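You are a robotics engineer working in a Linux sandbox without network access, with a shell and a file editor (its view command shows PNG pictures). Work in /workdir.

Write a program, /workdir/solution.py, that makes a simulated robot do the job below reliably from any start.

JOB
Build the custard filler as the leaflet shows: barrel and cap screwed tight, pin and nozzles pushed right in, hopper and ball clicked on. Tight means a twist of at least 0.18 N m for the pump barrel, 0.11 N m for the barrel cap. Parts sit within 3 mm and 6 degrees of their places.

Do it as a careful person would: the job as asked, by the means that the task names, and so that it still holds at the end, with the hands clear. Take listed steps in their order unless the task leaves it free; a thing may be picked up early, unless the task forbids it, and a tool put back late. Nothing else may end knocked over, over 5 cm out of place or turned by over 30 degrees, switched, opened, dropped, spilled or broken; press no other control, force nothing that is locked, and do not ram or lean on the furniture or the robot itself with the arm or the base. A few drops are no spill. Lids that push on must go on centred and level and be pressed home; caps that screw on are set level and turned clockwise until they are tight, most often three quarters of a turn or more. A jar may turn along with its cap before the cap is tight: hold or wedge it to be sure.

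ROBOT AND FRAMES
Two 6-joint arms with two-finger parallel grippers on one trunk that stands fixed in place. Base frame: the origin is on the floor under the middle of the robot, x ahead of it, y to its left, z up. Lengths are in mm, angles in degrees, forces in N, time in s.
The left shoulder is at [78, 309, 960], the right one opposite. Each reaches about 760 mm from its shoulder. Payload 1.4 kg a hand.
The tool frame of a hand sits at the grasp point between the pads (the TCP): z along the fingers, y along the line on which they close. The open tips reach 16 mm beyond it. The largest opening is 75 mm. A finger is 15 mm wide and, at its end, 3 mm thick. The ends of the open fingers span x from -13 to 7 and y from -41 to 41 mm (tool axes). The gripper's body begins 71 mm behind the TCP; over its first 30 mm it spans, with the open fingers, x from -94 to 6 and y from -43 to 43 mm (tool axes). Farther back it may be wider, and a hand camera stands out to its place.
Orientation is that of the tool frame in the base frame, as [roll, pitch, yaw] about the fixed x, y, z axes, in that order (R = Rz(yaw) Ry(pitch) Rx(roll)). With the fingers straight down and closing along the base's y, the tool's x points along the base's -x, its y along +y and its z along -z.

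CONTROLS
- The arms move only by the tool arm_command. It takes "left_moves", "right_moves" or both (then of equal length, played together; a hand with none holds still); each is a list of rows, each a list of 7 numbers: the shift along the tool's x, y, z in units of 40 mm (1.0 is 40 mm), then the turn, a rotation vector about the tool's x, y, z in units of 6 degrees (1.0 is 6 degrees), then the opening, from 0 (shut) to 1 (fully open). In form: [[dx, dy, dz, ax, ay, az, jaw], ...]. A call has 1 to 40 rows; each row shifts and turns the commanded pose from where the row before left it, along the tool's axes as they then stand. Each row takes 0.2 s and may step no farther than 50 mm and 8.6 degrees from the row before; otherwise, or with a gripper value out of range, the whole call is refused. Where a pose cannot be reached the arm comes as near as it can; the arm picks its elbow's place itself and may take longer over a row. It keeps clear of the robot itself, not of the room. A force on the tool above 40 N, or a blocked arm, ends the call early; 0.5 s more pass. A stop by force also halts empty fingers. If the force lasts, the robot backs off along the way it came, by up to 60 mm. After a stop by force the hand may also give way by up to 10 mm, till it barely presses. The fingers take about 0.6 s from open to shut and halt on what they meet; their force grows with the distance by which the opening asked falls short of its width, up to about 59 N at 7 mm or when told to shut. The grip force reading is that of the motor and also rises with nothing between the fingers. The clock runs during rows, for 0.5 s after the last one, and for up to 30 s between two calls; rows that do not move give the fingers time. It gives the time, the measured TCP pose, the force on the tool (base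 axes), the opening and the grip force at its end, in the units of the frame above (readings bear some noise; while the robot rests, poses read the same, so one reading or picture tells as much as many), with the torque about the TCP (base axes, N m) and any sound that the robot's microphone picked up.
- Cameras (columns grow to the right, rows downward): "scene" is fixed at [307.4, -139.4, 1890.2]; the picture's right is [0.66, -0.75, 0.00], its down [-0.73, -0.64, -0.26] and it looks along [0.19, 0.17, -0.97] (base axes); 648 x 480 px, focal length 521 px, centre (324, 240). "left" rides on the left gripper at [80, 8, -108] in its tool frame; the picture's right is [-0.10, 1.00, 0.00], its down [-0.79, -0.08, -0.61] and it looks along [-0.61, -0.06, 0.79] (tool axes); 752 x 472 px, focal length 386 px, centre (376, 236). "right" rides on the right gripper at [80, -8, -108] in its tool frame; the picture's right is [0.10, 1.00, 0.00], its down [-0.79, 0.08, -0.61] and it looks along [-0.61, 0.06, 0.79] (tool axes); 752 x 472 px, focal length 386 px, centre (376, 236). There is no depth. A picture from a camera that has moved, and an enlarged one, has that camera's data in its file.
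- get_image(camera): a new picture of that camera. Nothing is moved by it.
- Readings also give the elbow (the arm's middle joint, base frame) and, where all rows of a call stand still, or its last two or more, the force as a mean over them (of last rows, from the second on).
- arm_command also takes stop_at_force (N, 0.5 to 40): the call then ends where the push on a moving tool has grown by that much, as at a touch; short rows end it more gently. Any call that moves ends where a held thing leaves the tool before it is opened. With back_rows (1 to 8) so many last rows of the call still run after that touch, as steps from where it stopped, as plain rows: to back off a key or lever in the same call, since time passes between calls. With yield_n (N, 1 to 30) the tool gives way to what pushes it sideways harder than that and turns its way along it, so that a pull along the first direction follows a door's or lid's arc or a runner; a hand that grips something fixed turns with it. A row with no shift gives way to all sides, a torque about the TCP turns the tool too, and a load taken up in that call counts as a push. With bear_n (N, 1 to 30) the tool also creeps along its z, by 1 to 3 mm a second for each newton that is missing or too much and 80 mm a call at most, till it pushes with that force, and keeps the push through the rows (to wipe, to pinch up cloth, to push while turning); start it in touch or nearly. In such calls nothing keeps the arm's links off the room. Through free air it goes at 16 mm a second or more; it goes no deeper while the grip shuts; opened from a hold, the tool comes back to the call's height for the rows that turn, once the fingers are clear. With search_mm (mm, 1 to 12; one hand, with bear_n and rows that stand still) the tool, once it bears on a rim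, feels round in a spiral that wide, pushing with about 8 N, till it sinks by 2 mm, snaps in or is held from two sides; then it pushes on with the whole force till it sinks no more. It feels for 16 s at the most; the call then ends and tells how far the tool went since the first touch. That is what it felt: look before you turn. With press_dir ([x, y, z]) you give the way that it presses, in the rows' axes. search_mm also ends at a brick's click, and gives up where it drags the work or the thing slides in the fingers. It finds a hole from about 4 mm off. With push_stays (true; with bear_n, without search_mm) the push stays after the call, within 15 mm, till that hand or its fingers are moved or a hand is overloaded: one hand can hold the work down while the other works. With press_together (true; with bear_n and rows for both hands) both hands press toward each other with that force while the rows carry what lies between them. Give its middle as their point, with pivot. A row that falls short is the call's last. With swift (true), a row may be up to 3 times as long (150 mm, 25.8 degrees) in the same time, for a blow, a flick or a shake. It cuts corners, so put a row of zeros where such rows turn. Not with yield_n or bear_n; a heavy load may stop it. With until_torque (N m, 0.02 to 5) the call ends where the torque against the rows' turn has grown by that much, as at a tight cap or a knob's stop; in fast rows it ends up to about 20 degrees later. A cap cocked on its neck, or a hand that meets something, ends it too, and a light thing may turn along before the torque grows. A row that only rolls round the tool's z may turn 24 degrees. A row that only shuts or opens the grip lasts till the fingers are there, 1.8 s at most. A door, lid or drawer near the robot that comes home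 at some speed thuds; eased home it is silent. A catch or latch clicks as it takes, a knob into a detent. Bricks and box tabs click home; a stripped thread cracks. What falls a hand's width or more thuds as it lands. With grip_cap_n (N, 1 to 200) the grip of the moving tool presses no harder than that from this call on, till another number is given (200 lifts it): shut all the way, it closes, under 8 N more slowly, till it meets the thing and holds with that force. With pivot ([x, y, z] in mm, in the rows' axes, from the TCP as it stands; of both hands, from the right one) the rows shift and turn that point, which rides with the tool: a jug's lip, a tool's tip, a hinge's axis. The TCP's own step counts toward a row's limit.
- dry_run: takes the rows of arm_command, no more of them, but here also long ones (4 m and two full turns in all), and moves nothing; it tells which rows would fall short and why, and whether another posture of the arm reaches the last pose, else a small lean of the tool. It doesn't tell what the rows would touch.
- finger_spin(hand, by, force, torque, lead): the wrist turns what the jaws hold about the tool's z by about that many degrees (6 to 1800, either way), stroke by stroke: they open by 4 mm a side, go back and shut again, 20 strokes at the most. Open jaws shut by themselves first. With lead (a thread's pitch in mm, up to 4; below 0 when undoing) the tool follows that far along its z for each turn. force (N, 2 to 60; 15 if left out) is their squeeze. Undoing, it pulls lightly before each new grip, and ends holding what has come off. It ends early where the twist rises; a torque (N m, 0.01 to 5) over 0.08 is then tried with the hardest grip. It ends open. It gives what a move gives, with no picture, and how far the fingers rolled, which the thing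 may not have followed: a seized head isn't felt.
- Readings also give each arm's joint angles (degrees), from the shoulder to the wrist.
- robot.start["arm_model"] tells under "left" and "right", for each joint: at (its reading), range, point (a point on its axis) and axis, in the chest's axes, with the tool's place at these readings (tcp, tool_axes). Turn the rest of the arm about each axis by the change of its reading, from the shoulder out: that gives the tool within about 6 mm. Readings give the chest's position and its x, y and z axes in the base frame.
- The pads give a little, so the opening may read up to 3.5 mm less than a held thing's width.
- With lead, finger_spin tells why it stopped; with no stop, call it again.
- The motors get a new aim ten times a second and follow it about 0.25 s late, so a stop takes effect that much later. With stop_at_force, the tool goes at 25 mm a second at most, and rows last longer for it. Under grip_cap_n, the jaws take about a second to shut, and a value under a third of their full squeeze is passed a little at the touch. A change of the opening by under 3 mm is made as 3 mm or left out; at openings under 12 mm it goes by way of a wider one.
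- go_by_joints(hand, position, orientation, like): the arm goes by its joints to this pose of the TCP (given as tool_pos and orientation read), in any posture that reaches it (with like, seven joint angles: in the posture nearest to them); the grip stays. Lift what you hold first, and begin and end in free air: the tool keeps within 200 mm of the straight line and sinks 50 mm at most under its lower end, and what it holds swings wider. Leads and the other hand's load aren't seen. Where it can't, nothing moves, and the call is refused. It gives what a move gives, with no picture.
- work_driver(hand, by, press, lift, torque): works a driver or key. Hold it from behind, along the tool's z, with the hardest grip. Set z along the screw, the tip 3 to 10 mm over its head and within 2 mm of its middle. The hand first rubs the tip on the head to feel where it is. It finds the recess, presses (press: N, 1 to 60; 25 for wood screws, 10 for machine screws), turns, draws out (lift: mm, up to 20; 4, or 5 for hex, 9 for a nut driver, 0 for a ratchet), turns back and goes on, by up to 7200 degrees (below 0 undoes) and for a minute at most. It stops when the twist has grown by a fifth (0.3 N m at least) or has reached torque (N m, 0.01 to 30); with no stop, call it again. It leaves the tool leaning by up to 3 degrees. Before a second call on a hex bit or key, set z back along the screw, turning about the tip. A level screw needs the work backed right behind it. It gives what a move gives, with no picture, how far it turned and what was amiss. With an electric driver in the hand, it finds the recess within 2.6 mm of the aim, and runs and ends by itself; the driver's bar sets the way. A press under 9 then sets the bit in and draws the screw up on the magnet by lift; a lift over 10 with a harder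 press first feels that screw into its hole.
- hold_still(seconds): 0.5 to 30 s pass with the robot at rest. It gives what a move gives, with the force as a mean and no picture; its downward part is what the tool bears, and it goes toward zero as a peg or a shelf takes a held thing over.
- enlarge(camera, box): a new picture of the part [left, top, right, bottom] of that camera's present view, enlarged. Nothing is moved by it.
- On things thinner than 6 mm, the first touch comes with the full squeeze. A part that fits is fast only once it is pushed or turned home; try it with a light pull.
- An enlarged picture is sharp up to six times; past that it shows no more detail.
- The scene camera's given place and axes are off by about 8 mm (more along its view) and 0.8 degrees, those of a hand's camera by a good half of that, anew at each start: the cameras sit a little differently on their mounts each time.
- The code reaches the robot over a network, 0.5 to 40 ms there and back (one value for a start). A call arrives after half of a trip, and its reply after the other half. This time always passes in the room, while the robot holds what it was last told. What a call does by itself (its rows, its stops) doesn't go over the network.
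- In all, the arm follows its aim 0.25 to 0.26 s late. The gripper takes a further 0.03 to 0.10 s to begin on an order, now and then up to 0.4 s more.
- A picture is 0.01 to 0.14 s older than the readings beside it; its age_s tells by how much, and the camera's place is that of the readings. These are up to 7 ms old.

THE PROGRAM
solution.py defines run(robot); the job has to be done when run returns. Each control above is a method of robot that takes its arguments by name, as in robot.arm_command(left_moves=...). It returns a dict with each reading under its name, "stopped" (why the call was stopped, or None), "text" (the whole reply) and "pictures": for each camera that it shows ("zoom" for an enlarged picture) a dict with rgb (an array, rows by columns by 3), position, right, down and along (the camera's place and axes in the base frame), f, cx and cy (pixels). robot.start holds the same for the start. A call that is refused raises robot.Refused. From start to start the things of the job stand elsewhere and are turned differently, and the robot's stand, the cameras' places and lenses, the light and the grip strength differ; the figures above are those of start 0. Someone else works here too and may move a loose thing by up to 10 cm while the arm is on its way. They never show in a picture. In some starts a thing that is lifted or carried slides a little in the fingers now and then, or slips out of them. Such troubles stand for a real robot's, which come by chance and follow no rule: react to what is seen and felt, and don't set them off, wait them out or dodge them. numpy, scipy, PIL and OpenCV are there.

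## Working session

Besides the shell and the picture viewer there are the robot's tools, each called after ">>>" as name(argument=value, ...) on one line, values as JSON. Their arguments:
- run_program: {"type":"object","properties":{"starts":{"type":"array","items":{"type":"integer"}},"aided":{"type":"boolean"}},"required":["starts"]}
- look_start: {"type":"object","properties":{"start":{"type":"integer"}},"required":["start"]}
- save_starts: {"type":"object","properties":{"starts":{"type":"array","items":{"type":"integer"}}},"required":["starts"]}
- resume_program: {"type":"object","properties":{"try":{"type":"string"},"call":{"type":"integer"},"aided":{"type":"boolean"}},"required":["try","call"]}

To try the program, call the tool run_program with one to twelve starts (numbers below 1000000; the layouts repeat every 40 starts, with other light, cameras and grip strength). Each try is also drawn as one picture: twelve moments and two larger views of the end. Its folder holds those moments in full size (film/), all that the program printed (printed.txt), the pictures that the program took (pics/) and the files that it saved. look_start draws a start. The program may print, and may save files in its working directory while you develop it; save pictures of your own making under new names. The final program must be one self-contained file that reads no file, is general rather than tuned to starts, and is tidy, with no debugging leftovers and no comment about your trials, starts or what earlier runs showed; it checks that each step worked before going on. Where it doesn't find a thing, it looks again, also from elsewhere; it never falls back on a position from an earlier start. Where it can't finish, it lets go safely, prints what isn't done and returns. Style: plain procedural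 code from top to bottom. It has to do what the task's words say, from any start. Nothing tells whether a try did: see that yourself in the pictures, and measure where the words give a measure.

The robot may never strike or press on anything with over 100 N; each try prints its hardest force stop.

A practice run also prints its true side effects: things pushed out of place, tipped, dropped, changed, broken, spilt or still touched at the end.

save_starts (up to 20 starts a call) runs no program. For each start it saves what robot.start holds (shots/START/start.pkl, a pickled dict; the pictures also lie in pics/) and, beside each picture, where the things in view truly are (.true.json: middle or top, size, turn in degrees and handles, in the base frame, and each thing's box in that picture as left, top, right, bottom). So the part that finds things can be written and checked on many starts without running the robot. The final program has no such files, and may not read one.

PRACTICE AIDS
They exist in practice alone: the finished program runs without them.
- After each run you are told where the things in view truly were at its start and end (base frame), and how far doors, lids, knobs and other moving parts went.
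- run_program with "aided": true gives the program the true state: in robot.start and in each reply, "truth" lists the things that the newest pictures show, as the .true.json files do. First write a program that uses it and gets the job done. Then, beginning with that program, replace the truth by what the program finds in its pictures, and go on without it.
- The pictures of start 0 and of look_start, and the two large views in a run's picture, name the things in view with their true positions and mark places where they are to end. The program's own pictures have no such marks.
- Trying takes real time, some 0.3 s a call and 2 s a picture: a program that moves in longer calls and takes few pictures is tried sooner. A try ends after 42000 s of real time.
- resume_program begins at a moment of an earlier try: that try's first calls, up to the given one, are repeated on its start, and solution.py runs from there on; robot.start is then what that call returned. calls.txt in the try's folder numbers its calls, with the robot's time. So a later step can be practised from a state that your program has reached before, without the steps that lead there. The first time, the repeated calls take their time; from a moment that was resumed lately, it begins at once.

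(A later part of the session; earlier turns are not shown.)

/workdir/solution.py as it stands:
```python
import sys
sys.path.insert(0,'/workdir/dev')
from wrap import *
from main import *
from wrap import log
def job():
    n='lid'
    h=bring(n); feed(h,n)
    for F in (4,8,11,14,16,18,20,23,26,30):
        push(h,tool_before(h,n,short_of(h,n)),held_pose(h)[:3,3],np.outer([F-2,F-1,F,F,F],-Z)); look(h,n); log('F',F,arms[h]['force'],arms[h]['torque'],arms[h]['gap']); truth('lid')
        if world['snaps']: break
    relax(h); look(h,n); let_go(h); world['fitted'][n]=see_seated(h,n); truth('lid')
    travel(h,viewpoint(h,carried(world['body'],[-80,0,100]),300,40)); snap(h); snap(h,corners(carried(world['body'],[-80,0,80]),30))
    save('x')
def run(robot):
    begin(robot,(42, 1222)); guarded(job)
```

```bash
cd /workdir/dev; wc -l src/*; cat build.py; cat go.py; cat wrap.py
```

```text
  205 src/a_geometry.py
   77 src/b_kit.py
  152 src/c_vision.py
  325 src/d_arm.py
  242 src/e_looking.py
  147 src/f_planning.py
  507 src/g_handling.py
  110 src/h_job.py
 1765 total
import glob
s=''.join(open(f).read() for f in sorted(glob.glob('/workdir/dev/src/*.py')))
open('/workdir/dev/main.py','w').write(s)
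open('/workdir/dev/final.py','w').write(''.join(l for l in s.splitlines(True) if not l.rstrip().endswith('#dev')).rstrip()+'\n')
"""go.py RUN CALL 'python code' : writes the dev solution"""
import sys
res=None if sys.argv[1]=='-' else (int(sys.argv[1].split('.')[0]),int(sys.argv[2]))+tuple(sys.argv[1].split('.')[1:])
body=''.join('    '+l+'\n' for l in sys.argv[3].split('\n'))
open('/workdir/solution.py','w').write("import sys\nsys.path.insert(0,'/workdir/dev')\nfrom wrap import *\nfrom main import *\nfrom wrap import log\ndef job():\n"+body+"def run(robot):\n    begin(robot,%r); guarded(job)\n"%(res,))
"""dev wrapper: logs calls, draws fits, saves state for resuming"""
import os, sys, pickle, time, traceback, glob, json
import numpy as np, cv2
import main as m, dv
class Rob:
    def __init__(s,robot,n=0): s.r=robot; s.start=robot.start; s.Refused=robot.Refused; s.n=n; s.t=robot.start.get('time',0); s.log=[]; s.truth=robot.start.get('truth')
    def __getattr__(s,name):
        def f(**k):
            r=getattr(s.r,name)(**k)
            if name!='dry_run': s.n+=1
            s.t=r.get('time',s.t)
            if r.get('truth'): s.truth=r['truth']
            if r.get('stopped'): log('STOPPED',r['stopped'])
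            for l in r.get('text','').split('\n'):
                if any(w in l for w in ('sound','hear','click','thud','crack','leant')): log('SOUND',l)
            for p in r.get('pictures',{}).values():
                p['n']=s.n
                if name in('get_image','enlarge'): os.makedirs('my',exist_ok=True); cv2.imwrite('my/%d.png'%s.n,p['rgb'][...,::-1],[cv2.IMWRITE_PNG_COMPRESSION,1])
            s.log.append((s.n,name,k,{a:b for a,b in r.items() if a!='pictures'}))
            return r
        return f
T0=time.time()
def log(*a):
    with open('dev.txt','a') as f: print('[%d %.0fs r%.0f]'%(m.controls.n,m.controls.t,time.time()-T0),*a,file=f)
def name_of(shape):
    return 'body' if shape is m.BODY else next((k for k,v in m.KIT.items() if v['shape'] is shape),'other')
def pretty(T): return m.untwist(T).round(1)
FITS=[]; quiet=[0]
def hook():
    fit=m.fit
    def fit2(pictures,shape,guess,frame,spread,blockers=()):
        at,q=fit(pictures,shape,guess,frame,spread,blockers)
        if not quiet[0]:
            log('  fit',name_of(shape),[p.get('n') for p in pictures],'q %.2f'%q,'d',m.untwist(m.inverse(frame)@at@m.inverse(guess)@frame).round(1))
            FITS.append(([{k:v for k,v in p.items() if k in('n','f','cx','cy','pose','hand')} for p in pictures],name_of(shape),shape,guess,frame,spread,blockers,at,q))
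        return at,q
    m.fit=fit2
    for fn in ('search','find_body'):
        def w(f,fn):
            def g(*a,**k):
                quiet[0]+=1
                try: r=f(*a,**k)
                finally: quiet[0]-=1
                log(' ',fn,a[1:2],'%.2f'%r[1],None if r[0] is None else pretty(m.inverse(m.world.get('board',np.eye(4)))@r[0]))
                if a and r[0] is not None and r[1]>0.5: FITS.append(([{k:v for k,v in p.items() if k in('n','f','cx','cy','pose','hand')} for p in a[0]],a[1],m.kind(a[1])['shape'],r[0],r[0],None,m.things([a[1]]),r[0],r[1]))
                return r
            return g
        setattr(m,fn,w(getattr(m,fn),fn))
    m.log=log; m.save=save; m.truth=truth; m.pretty=pretty
def save(tag):
    w={k:v for k,v in m.world.items() if k!='cameras'}; w['cameras']={c:{a:b for a,b in p.items() if a!='rgb'} for c,p in m.world['cameras'].items()}
    pickle.dump((w,m.arms),open('state_%d.pkl'%m.controls.n,'wb')); log('STATE',tag)
def truth(*names):
    t={}
    for x in m.controls.truth or []: t.setdefault(x['name'],[]).append(x)
    if 'filler body' not in t: return
    b=t['filler body'][0]; B=m.shift(b['centre'])@m.turn(m.Z,b['yaw'])@m.shift([-2.5,45,-103])
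    key={'tray':'drip','lid':'hopper top','ball':'ball'}
    names=[key.get(n.split()[0],n.split()[0]) for n in names]
    log('TRUTH body',b['centre'],b['yaw'],b['tilt'],[(x['name'],(m.carried(m.inverse(B),x['centre'])).round().astype(int).tolist(),round(x['yaw']-b['yaw']),x['tilt']) for n in t for x in t[n] if n!='filler body' and abs(m.carried(m.inverse(B),x['centre'])[0])<140 and (not names or any(w in n for w in names))])
def begin(robot,resume=None):
    m.controls=Rob(robot,resume[1] if resume else 0); hook()
    if resume:
        w,a=pickle.load(open(glob.glob('/workdir/runs/%03d_start%s/state_%d.pkl'%(resume[0],resume[2] if len(resume)>2 else '*',resume[1]))[0],'rb')); m.world.update(snaps=0,clicked=set(),cradles=[],body_lost=False,done=list(w['fitted']),body_in_scene=w['board']); m.world.update(w); m.arms.update(a); [x.setdefault('stays',[]) for x in a.values()]; m.world['body']=m.twist(m.untwist(m.world['body']))
def end():
    pickle.dump(FITS,open('fits.pkl','wb')); pickle.dump(m.controls.log,open('log.pkl','wb'))
def guarded(f):
    try: f()
    except Exception: log(traceback.format_exc()); print(traceback.format_exc()[-200:])
    finally: end()
```

```bash
cd /workdir/dev; cat src/a_geometry.py src/b_kit.py
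```

```text
"""Builds the custard filler of the leaflet.

The hand cameras find each part by laying a model's edges on the picture. The same fit, with the part in the
fingers and its seat in one view, steers it in, and afterwards tells whether it is home.

Lengths are in mm, angles in degrees, forces in N and torques in N m. Poses are 4 x 4 matrices. The body's frame
has its origin on the board under the post, x toward the pump, y away from the nozzles and z up.
"""
import itertools

import cv2
import numpy as np
from scipy.optimize import least_squares
from scipy.spatial import ConvexHull
from scipy.spatial.transform import Rotation


class Trouble(Exception):
    """Something did not go as planned."""


# ---------------------------------------------------------------- poses

X, Y, Z = np.eye(3)


def pose(rotation, position):
    result = np.zeros(np.broadcast_shapes(np.shape(rotation)[:-2], np.shape(position)[:-1]) + (4, 4))
    result[..., :3, :3], result[..., :3, 3], result[..., 3, 3] = rotation, position, 1
    return result


def shift(position):
    return pose(np.eye(3), position)


def turn(axis, angle=1.0):
    """A turn about an axis through the origin; a list of angles gives a list of poses."""
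    return pose(Rotation.from_rotvec(np.multiply.outer(angle, axis), degrees=True).as_matrix(), np.zeros(3))


def inverse(frame):
    back = np.swapaxes(frame[..., :3, :3], -1, -2)
    return pose(back, -(back @ frame[..., :3, 3:])[..., 0])


def carried(frame, points):
    """The points of a frame, given in the frame that holds it."""
    return np.asarray(points, float) @ frame[:3, :3].T + frame[:3, 3]


def twist(numbers):
    """The pose of a shift and a rotation vector."""
    return shift(numbers[:3]) @ turn(numbers[3:6])


def untwist(frame):
    return np.concatenate([frame[..., :3, 3], Rotation.from_matrix(frame[..., :3, :3]).as_rotvec(degrees=True)], -1)


def pointing(heading, tilt):
    """The tool with its fingers tilted from straight down toward a heading, the camera behind them."""
    return turn(Z, heading) @ turn(Y, 180 - tilt)


def length(vector):
    return np.linalg.norm(vector, axis=-1)


# ---------------------------------------------------------------- shapes: lists of convex or turned solids

def hull(corners, sharp=True):
    """A convex solid with flat faces. One that is not sharp shows only the edges that lie on its silhouette."""
    corners = np.array(corners, float)
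    skin = ConvexHull(corners)
    joins = sorted((*sorted(np.delete(face, k)), i, j) for i, face in enumerate(skin.simplices)
                   for k, j in enumerate(skin.neighbors[i])
                   if j > i and skin.equations[i, :3] @ skin.equations[j, :3] < (0.97 if sharp else 0.9999))
    edges, faces = corners[np.array(joins)[:, :2]], skin.equations[np.array(joins)[:, 2:]]
    return dict(frame=np.eye(4), planes=np.unique(skin.equations.round(5), axis=0), middle=corners.mean(0), opaque=True,
                radius=length(corners - corners.mean(0)).max(), **(dict(lines=edges) if sharp else dict(folds=(edges, faces))))


def box(x0, x1, y0, y1, z0, z1):
    return hull([[x, y, z] for x in (x0, x1) for y in (y0, y1) for z in (z0, z1)])


def rounded(x, y, z, radius):
    """Points round a level rectangle from -x to x and from -y to y, with rounded corners."""
    angles = np.radians([0, 30, 60, 90])
    corner = np.c_[x - radius * (1 - np.cos(angles)), y - radius * (1 - np.sin(angles)), z + 0 * angles]
    return np.vstack([corner, corner[::-1] * [-1, 1, 1], corner * [-1, -1, 1], corner[::-1] * [1, -1, 1]])


def lathe(profile, frame=np.eye(4), opaque=True):
    """A solid turned about z from (radius, height) corners; a third entry marks a corner that shows no edge."""
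    profile = np.array([(*corner, 0)[:3] for corner in profile], float)
    section = np.vstack([profile[:, :2] + nudge for nudge in ([0, 0], [-0.01, 0], [0, 0.01])])
    section[section[:, 0] <= 0, 0] = -50
    low, high = profile[:, 1].min(), profile[:, 1].max()
    return dict(frame=frame, profile=profile, section=ConvexHull(section).equations, middle=Z * (low + high) / 2,
                radius=np.hypot(profile[:, 0].max(), (high - low) / 2), opaque=opaque)


def tube(outer, inner, low, high, frame=np.eye(4), opaque=True):
    return lathe([(inner, low), (outer, low), (outer, high), (inner, high), (inner, low, 1)], frame, opaque)


def sphere(radius, height):
    """A sphere whose middle lies on z, with a flat foot at the origin."""
    angles = np.linspace(-np.arcsin(height / radius), np.pi / 2, 12)
    return dict(lathe([(radius * np.cos(a), height + radius * np.sin(a), 1) for a in angles]), sphere=(radius, height))


def placed(shape, frame):
    return [{**solid, 'frame': frame @ solid['frame']} for solid in shape]


def distance(shape, points, far=60):
    """About how far the points lie outside a shape, up to far; below zero inside it."""
    flat = points.reshape(-1, 3)
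    result = np.full(len(flat), float(far))
    for solid in shape:
        offset = flat - carried(solid['frame'], solid['middle'])
        near = np.flatnonzero(np.einsum('ij,ij->i', offset, offset) < (solid['radius'] + far) ** 2)
        local = carried(inverse(solid['frame']), flat[near])
        if 'planes' in solid:
            outside = local @ solid['planes'][:, :3].T + solid['planes'][:, 3]
        else:
            outside = np.c_[length(local[:, :2]), local[:, 2]] @ solid['section'][:, :2].T + solid['section'][:, 2]
        result[near] = np.minimum(result[near], outside.max(1))
    return result.reshape(points.shape[:-1])


def outline(shape, eye, step):
    """Points along the edges of a shape as seen from eye, and the directions of those edges."""
    points, directions = [np.zeros((0, 3))], [np.zeros((0, 3))]
    for solid in shape:
        frame, lines = solid['frame'], list(solid.get('lines', []))
        local, circles = carried(inverse(frame), eye), []
        if 'folds' in solid:
            edges, faces = solid['folds']
            lines.extend(edges[np.prod(faces @ [*local, 1], 1) < 0])
        elif 'sphere' in solid:
            radius, height = solid['sphere']
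            sight = local - height * Z
            frame = frame @ pose(Rotation.align_vectors([sight], [Z])[0].as_matrix(), height * Z)
            circles = [(radius * np.sqrt(1 - min(1, radius ** 2 / (sight @ sight))), radius ** 2 / length(sight))]
        elif 'profile' in solid:
            circles = [(radius, height) for radius, height, smooth in solid['profile'] if radius > 0 and not smooth]
            for (r0, z0, _), (r1, z1, _) in zip(solid['profile'], solid['profile'][1:]):
                graze = (r0 + (r1 - r0) / (z1 - z0) * (local[2] - z0)) / length(local[:2]) if z1 > z0 + 0.3 else 1
                if abs(graze) < 1:
                    for angle in np.arctan2(local[1], local[0]) + np.array([1, -1]) * np.arccos(graze):
                        lines.append([[r * np.cos(angle), r * np.sin(angle), z] for r, z in ((r0, z0), (r1, z1))])
        for radius, height in circles:
            angles = np.linspace(0, 2 * np.pi, int(2 * np.pi * radius / step) + 4)[1:]
            cos, sin = np.cos(angles), np.sin(angles)
            points.append(carried(frame, np.c_[radius * cos, radius * sin, height + 0 * cos]))
            directions.append(np.c_[-sin, cos, 0 * cos] @ frame[:3, :3].T)
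        for line in lines:
            start, end = carried(frame, line)
            count = max(1, int(length(end - start) / step))
            points.append(start + np.outer((np.arange(count) + 0.5) / count, end - start))
            directions.append(np.tile((end - start) / length(end - start), (count, 1)))
    return np.vstack(points), np.vstack(directions)


def hidden(shape, points, eye, slack):
    """Which points a shape hides from eye, when it is shrunk by slack (or grown, if that is below zero)."""
    result = np.zeros(len(points), bool)
    span = length(eye - points)
    rays = (points - eye) / span[:, None]
    for solid in shape:
        middle = carried(solid['frame'], solid['middle']) - eye
        near = np.flatnonzero(middle @ middle - (rays @ middle) ** 2 < (solid['radius'] + 3) ** 2)
        if not solid['opaque'] or not len(near):
            continue
        back = inverse(solid['frame'])
        p = carried(back, points[near])
        v = carried(back, eye) - p
        with np.errstate(divide='ignore', invalid='ignore'):
            if 'planes' in solid:
                speed = v @ solid['planes'][:, :3].T
                t = -(p @ solid['planes'][:, :3].T + solid['planes'][:, 3] + slack) / speed
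                result[near] |= np.where(speed < 0, t, 0).max(1).clip(0) < np.where(speed >= 0, t, 1).min(1).clip(None, 1)
                continue
            first = max(6 * slack, 0) / span[near]
            for (r0, z0, _), (r1, z1, _) in zip(solid['profile'], solid['profile'][1:]):
                if z0 == z1:
                    t = (z0 - p[:, 2]) / v[:, 2]
                    r = length(p[:, :2] + t[:, None] * v[:, :2])
                    result[near] |= (t > first) & (t < 1) & (r >= min(r0, r1)) & (r < max(r0, r1) - slack)
                    continue
                k = (r1 - r0) / (z1 - z0)
                r = r0 + k * (p[:, 2] - z0) - slack * np.sign(z1 - z0) * np.hypot(1, k)
                a = v[:, 0] ** 2 + v[:, 1] ** 2 - (k * v[:, 2]) ** 2
                b = p[:, 0] * v[:, 0] + p[:, 1] * v[:, 1] - r * k * v[:, 2]
                root = np.sqrt(b * b - a * (p[:, 0] ** 2 + p[:, 1] ** 2 - r * r))
                for t in ((-b - root) / a, (-b + root) / a):
                    z = p[:, 2] + t * v[:, 2]
                    result[near] |= (t > first) & (t < 1) & (z > min(z0, z1)) & (z < max(z0, z1))
    return result


# ---------------------------------------------------------------- the kit

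ALONG_Y = turn(X, -90)
INLET, PUMP = -80, 70
BODY = [
    box(-119.4, 124.4, -129.3, 39.2, 2.2, 11.6), box(-109.6, 103.9, -31, 31, 11.6, 61.5),
    *[lathe([(16.9, 61.5), (16.9, 79.5, 1), (15.6, 82), (11.9, 82), (11.9, 70, 1), (0, 70)], shift([x, 0, 0]))
      for x in (INLET, PUMP)],
    *[lathe([(0, -31), (8.9, -31, 1), (8.9, -56), (11.2, -56), (11.2, -31)], shift([x, 0, 43.6]) @ ALONG_Y)
      for x in (35, 85)],
    box(-11.8, 11.8, -15.7, 15.7, 61.5, 185.6), box(-15, -11.8, -15.7, 15.7, 170.6, 206),
    box(-11.8, 11.8, -15.7, -8.7, 185.6, 206), box(-11.8, 11.8, 8.7, 15.7, 185.6, 206),
    lathe([(5, -15.7)], shift([0, 0, 194]) @ ALONG_Y),
    *[box(20, 100, y - 1.4, y + 1.4, 11.6, 16.6) for y in (-123.7, -60.5)],
    *[box(x - 1.5, x + 1.5, -121.2, -63, 11.6, 16.6) for x in (6.5, 113.5)]]

# Upright parts have their origin in the middle of their foot, the handle in its hole, and the pin and the nozzles
# in the shoulder that seats, with y along the way in. rest: the origin's height over the board. axis: what the part
# is round about. colour: the logarithms of red / green, blue / green and brightness, each against the board's wood.
KIT = {
    'hopper': dict(rest=0, axis=Z, colour=(-0.08, 0.08, 0.0), shape=[
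        lathe([(0, 0), (21.9, 0), (21.9, 32, 1)]),
        lathe([(0, 32), (21.9, 32, 1), (52.4, 82.7, 1), (52.4, 108.8), (49, 108.8), (49, 83, 1), (0, 83)])]),
    'lid': dict(rest=0, axis=Z, colour=(-0.75, 0.25, 0.0), shape=[
        lathe([(0, 7), (54, 7), (54, 10.4), (0, 10.4)]), lathe([(0, 10.4), (50, 10.4, 1), (0, 12)]),
        lathe([(0, 11.6), (9.9, 11.6), (12, 27.9), (10.3, 30), (0, 30)])]),
    'tray': dict(rest=0, axis=None, colour=(-0.12, 0.22, -1.1), shape=[
        dict(hull(np.vstack([rounded(50 - k, 28.1 - k, z, 5.7 - k) for k, z in ((2.3, 0), (0, 2.3), (0, 15.8), (2.2, 18))]), False),
             lines=np.roll(rounded(47.6, 26.3, 18, 3), 1, 0).reshape(4, 4, 3)[:, :2])]),
    'handle': dict(rest=16, axis=None, colour=(-0.11, 0.18, -0.2), shape=[
        box(-10.7, 127.8, -7.6, 7.6, -7.67, 7.67),
        lathe([(3.9, 7.7), (3.9, 21.7, 1), (2.5, 24), (0, 24)], shift([118.2, 0, 0])),
        *[lathe([(5, y)], ALONG_Y) for y in (-7.6, 7.6)]]),
    'cap': dict(rest=0, axis=Z, colour=(-0.11, 0.2, -0.9), shape=[
        lathe([(0, 0.2), (27.65, 0.2), (27.65, 18), (6.9, 18), (6.9, 12, 1), (0, 12)])]),
    'ball': dict(rest=0, axis=Z, colour=(0.8, 0.15, -0.9), shape=[sphere(16.5, 15)]),
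    'ring': dict(rest=7, axis=Z, colour=(-0.6, -0.25, -0.5), shape=[
        lathe([(18, 0.4), (24, 0.4), (24, 7.35), (23.45, 8), (18.6, 8), (18, 7.35, 1), (18, 0.4, 1)])]),
    'collar': dict(rest=0, axis=Z, colour=(0.05, -0.75, -0.2), shape=[
        lathe([(6.65, 0.4), (13, 0.2), (13, 13.2), (12.45, 14), (7.6, 14), (6.65, 12.7), (6.65, 0.4, 1)])]),
    'cone': dict(rest=0, axis=Z, colour=(-0.38, 0.68, -0.8), shape=[
        lathe([(0, 0), (8.5, 0), (10, 2, 1), (10, 6), (0, 6)]), lathe([(5.95, 6), (5.95, 23, 1), (5.1, 25), (0, 25)])]),
    'pin': dict(rest=20, axis=Y, colour=(0.09, -0.58, -0.3), shape=[
        lathe([(0, -16), (7.87, -16), (8.8, -14.85), (8.8, -0.2), (0, -0.2)], ALONG_Y),
        lathe([(3.98, 0), (3.98, 36.6), (1.5, 42), (0, 42)], ALONG_Y)]),
    'nozzle': dict(rest=20, axis=Y, colour=(-0.13, 0.2, 0.15), shape=[
        lathe([(0, -18.1), (5.9, -18.1), (9.8, -14), (9.8, 0), (0, 0)], ALONG_Y),
        lathe([(7, 0), (7, 22.5), (0, 22.5)], ALONG_Y),
        lathe([(0, -60.6), (2, -60.6), (3.05, -56.3), (3.05, -18.1)], ALONG_Y)]),
    'piston': dict(rest=0, axis=Z, colour=(-0.11, 0.2, 0.0), shape=[
        lathe([(0, 0.1), (16.5, 0.1), (16.5, 13.9), (0, 13.9)]),
        lathe([(6, 13.9), (6, 70.6, 1), (5.15, 73), (0, 73)])]),
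    'spring': dict(rest=0, axis=Z, colour=(-0.1, 0.18, -0.1), shape=[
        tube(15.8, 13.4, z - 1.2, z + 1.2, opaque=False) for z in (1.3, 28.7)] + [
        lathe([(0, 2), (15.6, 2, 1), (15.6, 28, 1), (0, 28)], opaque=False)]),
    'barrel': dict(rest=0, axis=Z, colour=(-0.1, 0.15, -0.1), shape=[tube(22, 19.2, 0.2, 75, opaque=False)]),
}


def kind(name):
    return KIT[name.split()[0]]


def filling(shape, low, high, count):
    """Points spread evenly over where the distance from a shape lies between low and high."""
    edges = outline(shape, np.array([300.0, 200, 100]), 3)[0]
    points = np.random.default_rng(0).uniform(edges.min(0) - max(high, 0), edges.max(0) + max(high, 0), (6000, 3))
    gap = distance(shape, points)
    return points[(gap > low) & (gap < high)][:count]


for part in KIT.values():
    part['inside'], part['around'] = filling(part['shape'], -99, -0.5, 24), filling(part['shape'], 6, 12, 24)
    part['skin'] = filling(part['shape'], -2, 0, 60)
    part['middle'], part['low'] = part['skin'].mean(0), outline(part['shape'], 500 * X, 1)[0][:, 2].min()
```

```bash
cd /workdir/dev; cat src/c_vision.py src/e_looking.py
```

```text
# ---------------------------------------------------------------- fitting shapes to pictures
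# A picture carries its camera's pose in the base frame, and the shape of the hand that hides some of it.

def project(picture, points):
    local = carried(inverse(picture['pose']), points)
    scale = picture['f'] / np.maximum(local[..., 2:], 1e-3)
    return local[..., :2] * scale + [picture['cx'] - 0.5, picture['cy'] - 0.5]


def in_view(picture, points, blockers):
    pixels, eye = project(picture, points), picture['pose'][:3, 3]
    seen = ((pixels > 3) & (pixels < np.array(picture['rgb'].shape[1::-1]) - 4)).all(1)
    seen[seen] = ~hidden(picture['hand'], points[seen], eye, -1.2)
    seen[seen] = ~hidden(blockers, points[seen], eye, 0.25)
    return seen


def visible_edges(picture, shape, blockers, spacing):
    """Points on the shape's edges that the picture should show, their pixels and the edges' normals there."""
    eye = picture['pose'][:3, 3]
    away = length(carried(shape[0]['frame'], shape[0]['middle']) - eye)
    points, directions = outline(shape, eye, spacing * max(away, 80) / picture['f'])
    seen = in_view(picture, points, shape + blockers)
    pixels = project(picture, points[seen])
    along = project(picture, points[seen] + 0.1 * directions[seen]) - pixels
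    return points[seen], pixels, along[:, ::-1] * [-1, 1] / (length(along)[:, None] + 1e-9)


def gradients(picture):
    if 'gradients' not in picture:
        smooth = cv2.GaussianBlur(np.sqrt(picture['rgb'].astype('f4') + 20) * 24, (0, 0), 0.9)
        picture['gradients'] = [cv2.Sobel(smooth, cv2.CV_32F, k, 1 - k, scale=1 / 8) for k in (1, 0)]
        picture['grain'] = max(1.0, 2.5 * float(np.median(length(picture['gradients'][0][::4, ::4]))))
    return picture['gradients']


def edge_maps(picture, blur):
    """How much each pixel looks like an edge, for eight directions of its normal."""
    if 'maps' not in picture:
        gx, gy = gradients(picture)
        xx, xy, yy = (cv2.GaussianBlur(np.einsum('ijk,ijk->ij', a, b), (0, 0), 0.7)
                      for a, b in ((gx, gx), (gx, gy), (gy, gy)))
        across = [np.sqrt(np.maximum(0, cos * cos * xx + 2 * cos * sin * xy + sin * sin * yy))
                  for angle in np.arange(8) * np.pi / 8 for cos, sin in [np.float32([np.cos(angle), np.sin(angle)])]]
        picture['maps'] = {0: [np.maximum(0, across[k] - 1.5 * across[k - 4]) / (across[k] + 2 * picture['grain'])
                               for k in range(8)]}
    maps = picture['maps']
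    if blur not in maps:
        maps[blur] = np.stack([cv2.GaussianBlur(m, (0, 0), blur) - cv2.blur(m, (int(8 * blur + 9) | 1,) * 2)
                               for m in maps[0]])
    return maps[blur]


def edge_score(picture, pixels, normals, blur):
    """How well edge points lie on the picture's edges; the points run along the last axis but one."""
    maps = edge_maps(picture, blur)
    way = np.rint(np.arctan2(normals[..., 1], normals[..., 0]) * 8 / np.pi).astype(int) % 8
    at = np.rint(pixels.clip(0, np.array(maps.shape[:0:-1]) - 1)).astype(int)
    return maps[way, at[..., 1], at[..., 0]].sum(-1) * blur


def match(picture, pixels, normals, sigma):
    """For each edge point: how far along its normal the picture's edge lies, and how sure that is (0 to 1)."""
    gx, gy = gradients(picture)
    steps = np.arange(-int(3 * sigma + 2.5), int(3 * sigma + 2.5) + 1)
    nx, ny, along, across = normals[:, :1], normals[:, 1:], 0, 0
    for side in (-1.5, 0, 1.5):
        x, y = np.float32(pixels[:, :1] + steps * nx + side * ny), np.float32(pixels[:, 1:] + steps * ny - side * nx)
        a, b = cv2.remap(gx, x, y, cv2.INTER_CUBIC), cv2.remap(gy, x, y, cv2.INTER_CUBIC)
        across = across + (a * nx[..., None] + b * ny[..., None]) / 3
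        along = along + (a * ny[..., None] - b * nx[..., None]) / 3
    before, here, after = (length(across)[:, k:len(steps) - 2 + k] for k in range(3))
    peak = (here > before) & (here >= after)
    offset = steps[1:-1] + np.where(peak, 0.5 * (before - after) / np.minimum(before - 2 * here + after, -1e-6), 0)
    strength = np.maximum(0, here - 1.5 * length(along)[:, 1:-1]) ** 2 / (here ** 2 + (1.5 * picture['grain']) ** 2)
    weight = peak * strength * np.sqrt(here / (here.max(1)[:, None] + 1e-6)) * np.exp(-0.5 * (offset / sigma) ** 2)
    total = weight.sum(1)
    return (weight * offset).sum(1) / (total + 1e-9), total / (total + 0.15)


def fit(pictures, shape, guess, frame, spread, blockers=()):
    """Moves a shape from a guessed pose until its edges lie on those of the pictures.

    spread tells how far off the guess may be: shifts along the axes of frame, then turns about them.
    Gives the pose and the share of its edges that were found.
    """
    spread = np.array(spread, float)

    def moved(x):
        return frame @ twist(x * spread) @ inverse(frame)

    def linearise(x, spacing):
        views, now = [], moved(x)
        nudges = [moved(x + 0.01 * unit) @ inverse(now) for unit in np.eye(6)]
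        for picture in pictures:
            points, pixels, normals = visible_edges(picture, placed(shape, now @ guess), list(blockers), spacing)
            if len(points):
                slopes = np.stack([project(picture, carried(nudge, points)) - pixels for nudge in nudges], 2) / 0.01
                views.append((picture, pixels, normals, slopes))
        return views

    rng, x = np.random.default_rng(0), np.zeros(6)
    views = linearise(x, 5)
    total = sum(len(view[1]) for view in views)
    if total < 10:
        return guess, 0.0
    metric = sum(np.einsum('iak,ial->kl', view[3], view[3]) for view in views) / total
    size = np.sqrt(np.trace(metric))
    views = [(picture, *(array[keep] for array in arrays)) for picture, *arrays in views
             for keep in [rng.random(len(arrays[0])) < 300 / total]]

    def best(trials, blur, count):
        score = sum(edge_score(picture, pixels + (trials @ slopes.reshape(-1, 6).T).reshape(len(trials), -1, 2),
                               normals, blur) for picture, pixels, normals, slopes in views)
        return trials[np.argsort(0.0015 * (trials ** 2).sum(1) - score / min(total, 300))[:count]]

    trials = rng.normal(size=(int(np.clip(120 * size, 500, 4000)), 6)) * 1.3 * (spread > 0)
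    for blur in [b for b in (6, 3, 3, 1.5, 1.5, 1.5) if b <= max(1.5, size / 2.5)]:
        trials = best(trials, blur, 25)
        scatter = np.linalg.cholesky(np.linalg.inv(metric * 6 / blur ** 2 + 3 * np.eye(6)))
        trials = np.vstack([trials, np.repeat(trials, 20, 0) + rng.normal(size=(500, 6)) @ scatter.T * (spread > 0)])
    x, quality = best(trials, 1.5, 1)[0], 0.0
    for sigma in (2.5, 1.5, 1.0, 1.0):
        stiffness, pull, weights = np.eye(6), -x, []
        for picture, pixels, normals, slopes in linearise(x, 5):
            offset, weight = match(picture, pixels, normals, sigma)
            rows = np.einsum('ia,iak->ik', normals, slopes)
            stiffness = stiffness + 0.4 * rows.T @ (rows * weight[:, None])
            pull = pull + 0.4 * rows.T @ (weight * offset)
            weights.extend(weight)
        x, quality = x + np.linalg.solve(stiffness, pull), sum(weights) / (len(weights) + 5)
    return twist(untwist(moved(x) @ guess)), quality


def peaks(places, scores, apart, count):
    """The indices of the best places that lie some way apart."""
    found, scores = [], scores.copy()
    while len(found) < count and scores.max() > 0:
        found.append(scores.argmax())
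        scores[length(places - places[found[-1]]) < apart] = 0
    return found


def colours(picture, points):
    """The logarithms of red / green, blue / green and brightness where the picture shows the points."""
    if 'colours' not in picture:
        red, green, blue = np.log(cv2.GaussianBlur(picture['rgb'].astype('f4'), (0, 0), 1.2) + 12).transpose(2, 0, 1)
        picture['colours'] = np.dstack([red - green, blue - green, green])
    at = np.rint(project(picture, points).clip(0, np.array(picture['rgb'].shape[1::-1]) - 1)).astype(int)
    return picture['colours'][at[..., 1], at[..., 0]]


# ---------------------------------------------------------------- looking

BODY_MIDDLE = np.array([0, -20, 60.0])
BODY_INSIDE = filling(BODY, -99, 0, 100)
BOARD = box(-455, 475, -185, 140, -100, 0)
LOOSE_PARTS = box(-500, 520, -200, 150, 0, 115)


def camera_pose(picture):
    return pose(np.array([picture['right'], picture['down'], picture['along']]).T, picture['position'])


def snap(camera, points=None):
    """A picture from a camera, or an enlarged one that takes in the given points."""
    if camera in arms and not arms[camera].get('rested'):
        note(controls.hold_still(seconds=0.5))
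        arms[camera]['rested'] = True
    if points is None:
        picture = controls.get_image(camera=camera)['pictures'][camera]
    else:
        whole = {**world['cameras'][camera], 'pose': eye_of(camera)}
        size = np.array([whole['cx'], whole['cy']])
        pixels = project(whole, points)
        half = size * np.clip((np.ptp(pixels, axis=0) / 2 / size).max(), 0.3, 0.95)
        middle = np.clip((pixels.min(0) + pixels.max(0)) / 2, half, 2 * size - half)
        window = [int(round(edge)) for edge in (*(middle - half), *(middle + half))]
        picture = controls.enlarge(camera=camera, box=window)['pictures']['zoom']
    picture = dict(picture, pose=eye_of(camera), hand=[])
    if camera in arms:
        picture['hand'] = placed(hand_shape(arms[camera]['gap']), tool_of(camera))
    return picture


def eye_of(camera):
    return tool_of(camera) @ arms[camera]['mount'] if camera in arms else camera_pose(world['cameras'][camera])


def corners(middle, radius):
    return middle + radius * np.vstack([np.eye(3), -np.eye(3)])


def viewpoint(hand, target, away, tilt, swing=0, roll=0):
    """A free pose from which the hand's camera sees a point past the fingers, from that far away or farther."""
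    outward = target[:2] - [60, 300 * SIDE[hand]]
    facing = pointing(np.degrees(np.arctan2(outward[1], outward[0])) + swing, tilt) @ turn(Z, roll)
    for more in (0, 40, 80, -40, 130, -80, 190, 260, -120):
        tool = shift(target) @ facing @ shift(-arms[hand]['mount'][:3, 3] - (away + more) * np.array([-0.45, 0, 0.89]))
        joints = joints_for(hand, tool)
        if room_in_joints(joints) > 8 and clearance(hand, [joints], 75, things())[0] > 35:
            return tool
    return None


def find_body():
    """Seeks the body all over the scene camera's picture, by its edges."""
    picture = snap('scene')
    places = np.array([[x, y, 750.0] for x in range(150, 800, 9) for y in range(-650, 650, 9)])
    places = places[in_view(picture, places, [])]
    tiles, candidates = np.unique(places[:, :2] // 330, axis=0, return_inverse=True)[1], []
    for tile in (places[tiles == k] for k in range(tiles.max() + 1)):
        for yaw in range(0, 360, 8):
            at = shift(tile.mean(0)) @ turn(Z, yaw)
            points, _, normals = visible_edges(picture, placed(BODY[:6], at), [], 9)
            if len(points) > 40:
                pixels = project(picture, tile[:, None] + (points - at[:3, 3]))
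                scores = edge_score(picture, pixels, normals, 2) / len(points)
                candidates.append((scores.max(), shift(tile[scores.argmax()]) @ turn(Z, yaw)))
    fits = [fit([picture], BODY, at, at, [6, 6, 12, 0.5, 0.5, 3])
            for _, at in sorted(candidates, key=lambda candidate: -candidate[0])[:10]]
    at = max(fits, key=lambda result: result[1])[0]
    close = snap('scene', corners(carried(at, BODY_MIDDLE), 170))
    at, quality = fit([close], BODY, at, at, [4, 4, 12, 0.6, 0.6, 1.5])
    return shift(at[:3, 3]) @ turn(Z, np.degrees(np.arctan2(at[1, 0], at[0, 0]))), quality


def calibrate_camera(hand, pictures):
    """Finds where the camera sits on the hand, from the open fingers in its pictures."""
    arm = arms[hand]
    lines = [(np.array(edge[k:k + 2]) + [0, arm['gap'] / 2, 0]) * [1, side, 1]
             for side in (1, -1) for edge in FINGER_EDGES for k in range(len(edge) - 1)]
    shape = [dict(frame=np.eye(4), lines=lines, middle=np.zeros(3), radius=0, opaque=False)]
    pictures = [dict(picture, pose=arm['mount'], hand=[]) for picture in pictures]
    error, quality = fit(pictures, shape, np.eye(4), arm['mount'], [4, 4, 4, 0.4, 0.4, 0.4])
    if quality > 0.35:
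        arm['mount'] = inverse(error) @ arm['mount']


def calibrate_joints(views, first_guess):
    """Finds the offsets of the joint readings and the body's pose that explain the hand cameras' views of it."""
    def misfit(numbers):
        body, errors = first_guess @ shift(numbers[12:15]) @ turn(Z, numbers[15]), []
        for hand, joints, seen in views:
            eye = links(hand, joints + numbers[:12].reshape(2, 6)[list(SIDE).index(hand)])[-1] @ arms[hand]['mount']
            errors.extend(untwist(inverse(body @ shift(BODY_MIDDLE)) @ eye @ seen @ shift(BODY_MIDDLE)) * [1, 1, 1, 5, 5, 5])
        return np.r_[errors, numbers / ([1.5] * 12 + [15, 15, 15, 1.5])]

    numbers = least_squares(misfit, np.zeros(16), loss='soft_l1', f_scale=2).x
    arms['left']['offsets'], arms['right']['offsets'] = numbers[:6], numbers[6:12]
    world['body'] = world['board'] = first_guess @ shift(numbers[12:15]) @ turn(Z, numbers[15])


def nearer_hand(point):
    return min(SIDE, key=lambda hand: length(point[:2] - [60, 300 * SIDE[hand]]))


def calibrate(hand, views, first_guess):
    """Looks at the body and the board from several sides, to correct the hand's camera and joint readings."""
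    pictures, known = [], 0
    for x, *view in ((0, 400, 15), (0, 270, 45, 0, -20), (0, 290, 35, 30), (0, 290, 35, -30, 15), (-220, 380, 10),
                     (-370, 340, 20, 15), (-340, 340, 20, -20), (220, 380, 10), (370, 340, 20, -15), (340, 340, 20, 20)):
        target = carried(world['body'], BODY_MIDDLE if x == 0 else [x, 10, 20])
        tool = viewpoint(hand, target, *view) if x == 0 or nearer_hand(target) == hand else None
        if tool is None:
            continue
        travel(hand, tool)
        settle(hand, tool)
        pictures.append(dict(snap(hand), joints=arms[hand]['joints']))
        if in_view(pictures[-1], carried(world['body'], BODY_INSIDE), []).mean() < 0.4:
            continue
        seen, middle = world['body'], world['body'] @ shift(BODY_MIDDLE)
        for spread in ([6, 6, 6, 1, 1, 1] if known else [16, 16, 16, 2.5, 2.5, 2.5], [3, 3, 3, 0.7, 0.7, 0.7]):
            seen, quality = fit(pictures[-1:], BODY, seen, middle, spread)
        if quality > 0.45:
            known += 1
            views.append((hand, arms[hand]['joints'], inverse(pictures[-1]['pose']) @ seen))
            calibrate_joints(views, first_guess)
    if known < 2:
        raise Trouble('the %s camera does not find the body' % hand)
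    calibrate_camera(hand, pictures)
    calibrate_joints(views, first_guess)
    return pictures


def likeness(picture, part):
    """A copy of the picture whose colours tell how much each pixel has the colour of a part."""
    wood = carried(world['board'], np.mgrid[-440:450:12, -170:120:12, 0:1].reshape(3, -1).T)
    wood = wood[in_view(picture, wood, things() + STAND)]
    if len(wood) < 10:
        return None
    colour = np.median(colours(picture, wood), 0) + part['colour']
    tolerance = 0.3 * np.abs(part['colour']) + [0.07, 0.05, 0.45]
    return dict(picture, colours=np.exp(-0.5 * (((picture['colours'] - colour) / tolerance) ** 2).sum(2)))


def search(pictures, name, around=None, step=12):
    """Seeks a part by its colour and then its edges: on the board, or anywhere within 130 mm of a point.

    step is the angle between the turns that are tried. Gives the pose and how well it fits, or None and 0.
    """
    part, others = kind(name), things([name]) + STAND
    round_part = part['axis'] is Z
    facings = pose(world['board'][:3, :3], np.zeros(3)) @ turn(Z, np.arange(0, 360, 360 if round_part else step))
    middle = part['middle'] * (Z if round_part else 1)
    places = np.mgrid[-560:580:4, -290:200:4, 1:2].reshape(3, -1).T - Z
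    inland = -distance([BOARD], places - 50 * Z)
    places = carried(world['board'], places + np.outer(part['rest'] + middle[2] - 12 * (inland < 0), Z))
    places = places[inland > 15 if around is None else length(places - around) < 130]
    places = places[distance(others, places) > 8]
    views = [(picture, like) for picture in pictures for like in [likeness(picture, part)] if like]

    def contrast(like, facing, at):
        return sum(sign * colours(like, at[..., None, :] + carried(facing, part[key] - middle)).mean(-1)
                   for sign, key in ((1, 'inside'), (-1, 'around')))

    scores, counts = np.zeros((len(facings), len(places))), np.full(len(places), 0.3)
    for picture, like in views:
        seen = in_view(picture, places, others)
        counts += seen
        seen &= colours(dict(like, colours=cv2.dilate(like['colours'], np.ones((25, 25)))), places) > 0.4
        scores[:, seen] += [contrast(like, facing, places[seen]) for facing in facings]
    best = None, 0
    for k in peaks(places, scores.max(0) / counts, 20, 6):
        for facing in facings[list({scores[:, k].argmax(), scores[:, k].argmax() - len(facings) // 2})]:
            at, worths = shift(places[k]) @ facing @ shift(-middle), []
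            shares = [in_view(picture, carried(at, part['skin']), others).mean() for picture, _ in views]
            order = np.argsort([length(picture['pose'][:3, 3] - places[k]) for picture, _ in views])
            for picture, like in [views[i] for i in order if shares[i] > max(0.6, max(shares) - 0.15)][:3]:
                wide = 3 if worths else 4 + 0.15 * length(part['skin'] - middle).max()
                spread = [wide, wide, 1.5, 0, 0, 0 if round_part else wide / 2]
                at, quality = fit([picture], part['shape'], at, at @ shift(middle), spread, others)
                worths.append(quality + 0.5 * contrast(like, pose(at[:3, :3], np.zeros(3)), carried(at, middle)))
            if distance(others, carried(at, part['skin'])).min() > -1:
                best = max(best, (at, (sum(worths) + 0.1) / (len(worths) + 0.25)), key=lambda result: result[1])
    return best


def survey(names, pictures=()):
    """Seeks parts all over the board, from more and more places, and gives those that it has not found."""
    pictures, missing = list(pictures), list(names)
    for name in names:
        world['loose'].pop(name, None)
    world['unseen'] = placed([LOOSE_PARTS], world['board'])
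    for spots, view in (((), ()), ((-380, -170, 170, 380), (380, 12, 0)), ((400, 200, 0, -200, -400), (300, 25, 25)),
                        ((-400, -200, 0, 200, 400), (300, 25, -25))):
        for x in spots:
            target = carried(world['board'], [x, -10, 10])
            tool = viewpoint(nearer_hand(target), target, *view)
            if tool is not None:
                travel(nearer_hand(target), tool)
                pictures.append(snap(nearer_hand(target)))
        for name in list(missing) if pictures else ():
            at, worth = search(pictures, name, step=12 if spots else 90)
            if worth > 0.55:
                world['loose'][name] = at
                missing.remove(name)
        if not missing:
            break
    world['unseen'] = []
    return missing


def get_ready():
    """Finds the body, calibrates both arms on it, and finds the parts."""
    world.update(cameras=controls.start['pictures'], loose={}, fitted={}, unseen=[], cradles=[], snaps=0, clicked=set())
    for hand in SIDE:
        arms[hand] = dict(offsets=np.zeros(6), lag=np.array([FRICTION_LAG] * 2), jaw=75, held=None, home=True, stays=[])
    note(controls.start)
    for hand, arm in arms.items():
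        arm['mount'] = inverse(tool_of(hand)) @ camera_pose(world['cameras'][hand])
    for swing in (0, -50, 45):
        for hand in SIDE:
            set_aim(hand, HOME + [swing, 0, 0, 0, 0, 0])
        at, quality = find_body()
        if quality > 0.42:
            break
    else:
        raise Trouble('the filler body is not to be seen')
    for hand in SIDE if swing else ():
        set_aim(hand, HOME)
    world.update(body=at, board=at, body_in_scene=at, body_lost=False, unseen=placed([LOOSE_PARTS], at))
    views = []
    pictures = {hand: calibrate(hand, views, at) for hand in SIDE}
    for hand, arm in arms.items():
        for picture in pictures[hand]:
            tool = links(hand, picture['joints'] + arm['offsets'])[-1]
            picture.update(pose=tool @ arm['mount'], hand=placed(hand_shape(75), tool))
    pairs = ('ring', 'cone', 'nozzle')
    survey([name + number for name in KIT for number in ((' 1', ' 2') if name in pairs else ('',))],
           pictures['left'] + pictures['right'])
    world['cradles'] = things(['body'] + [name for name in world['loose'] if not kind(name)['rest']])
```

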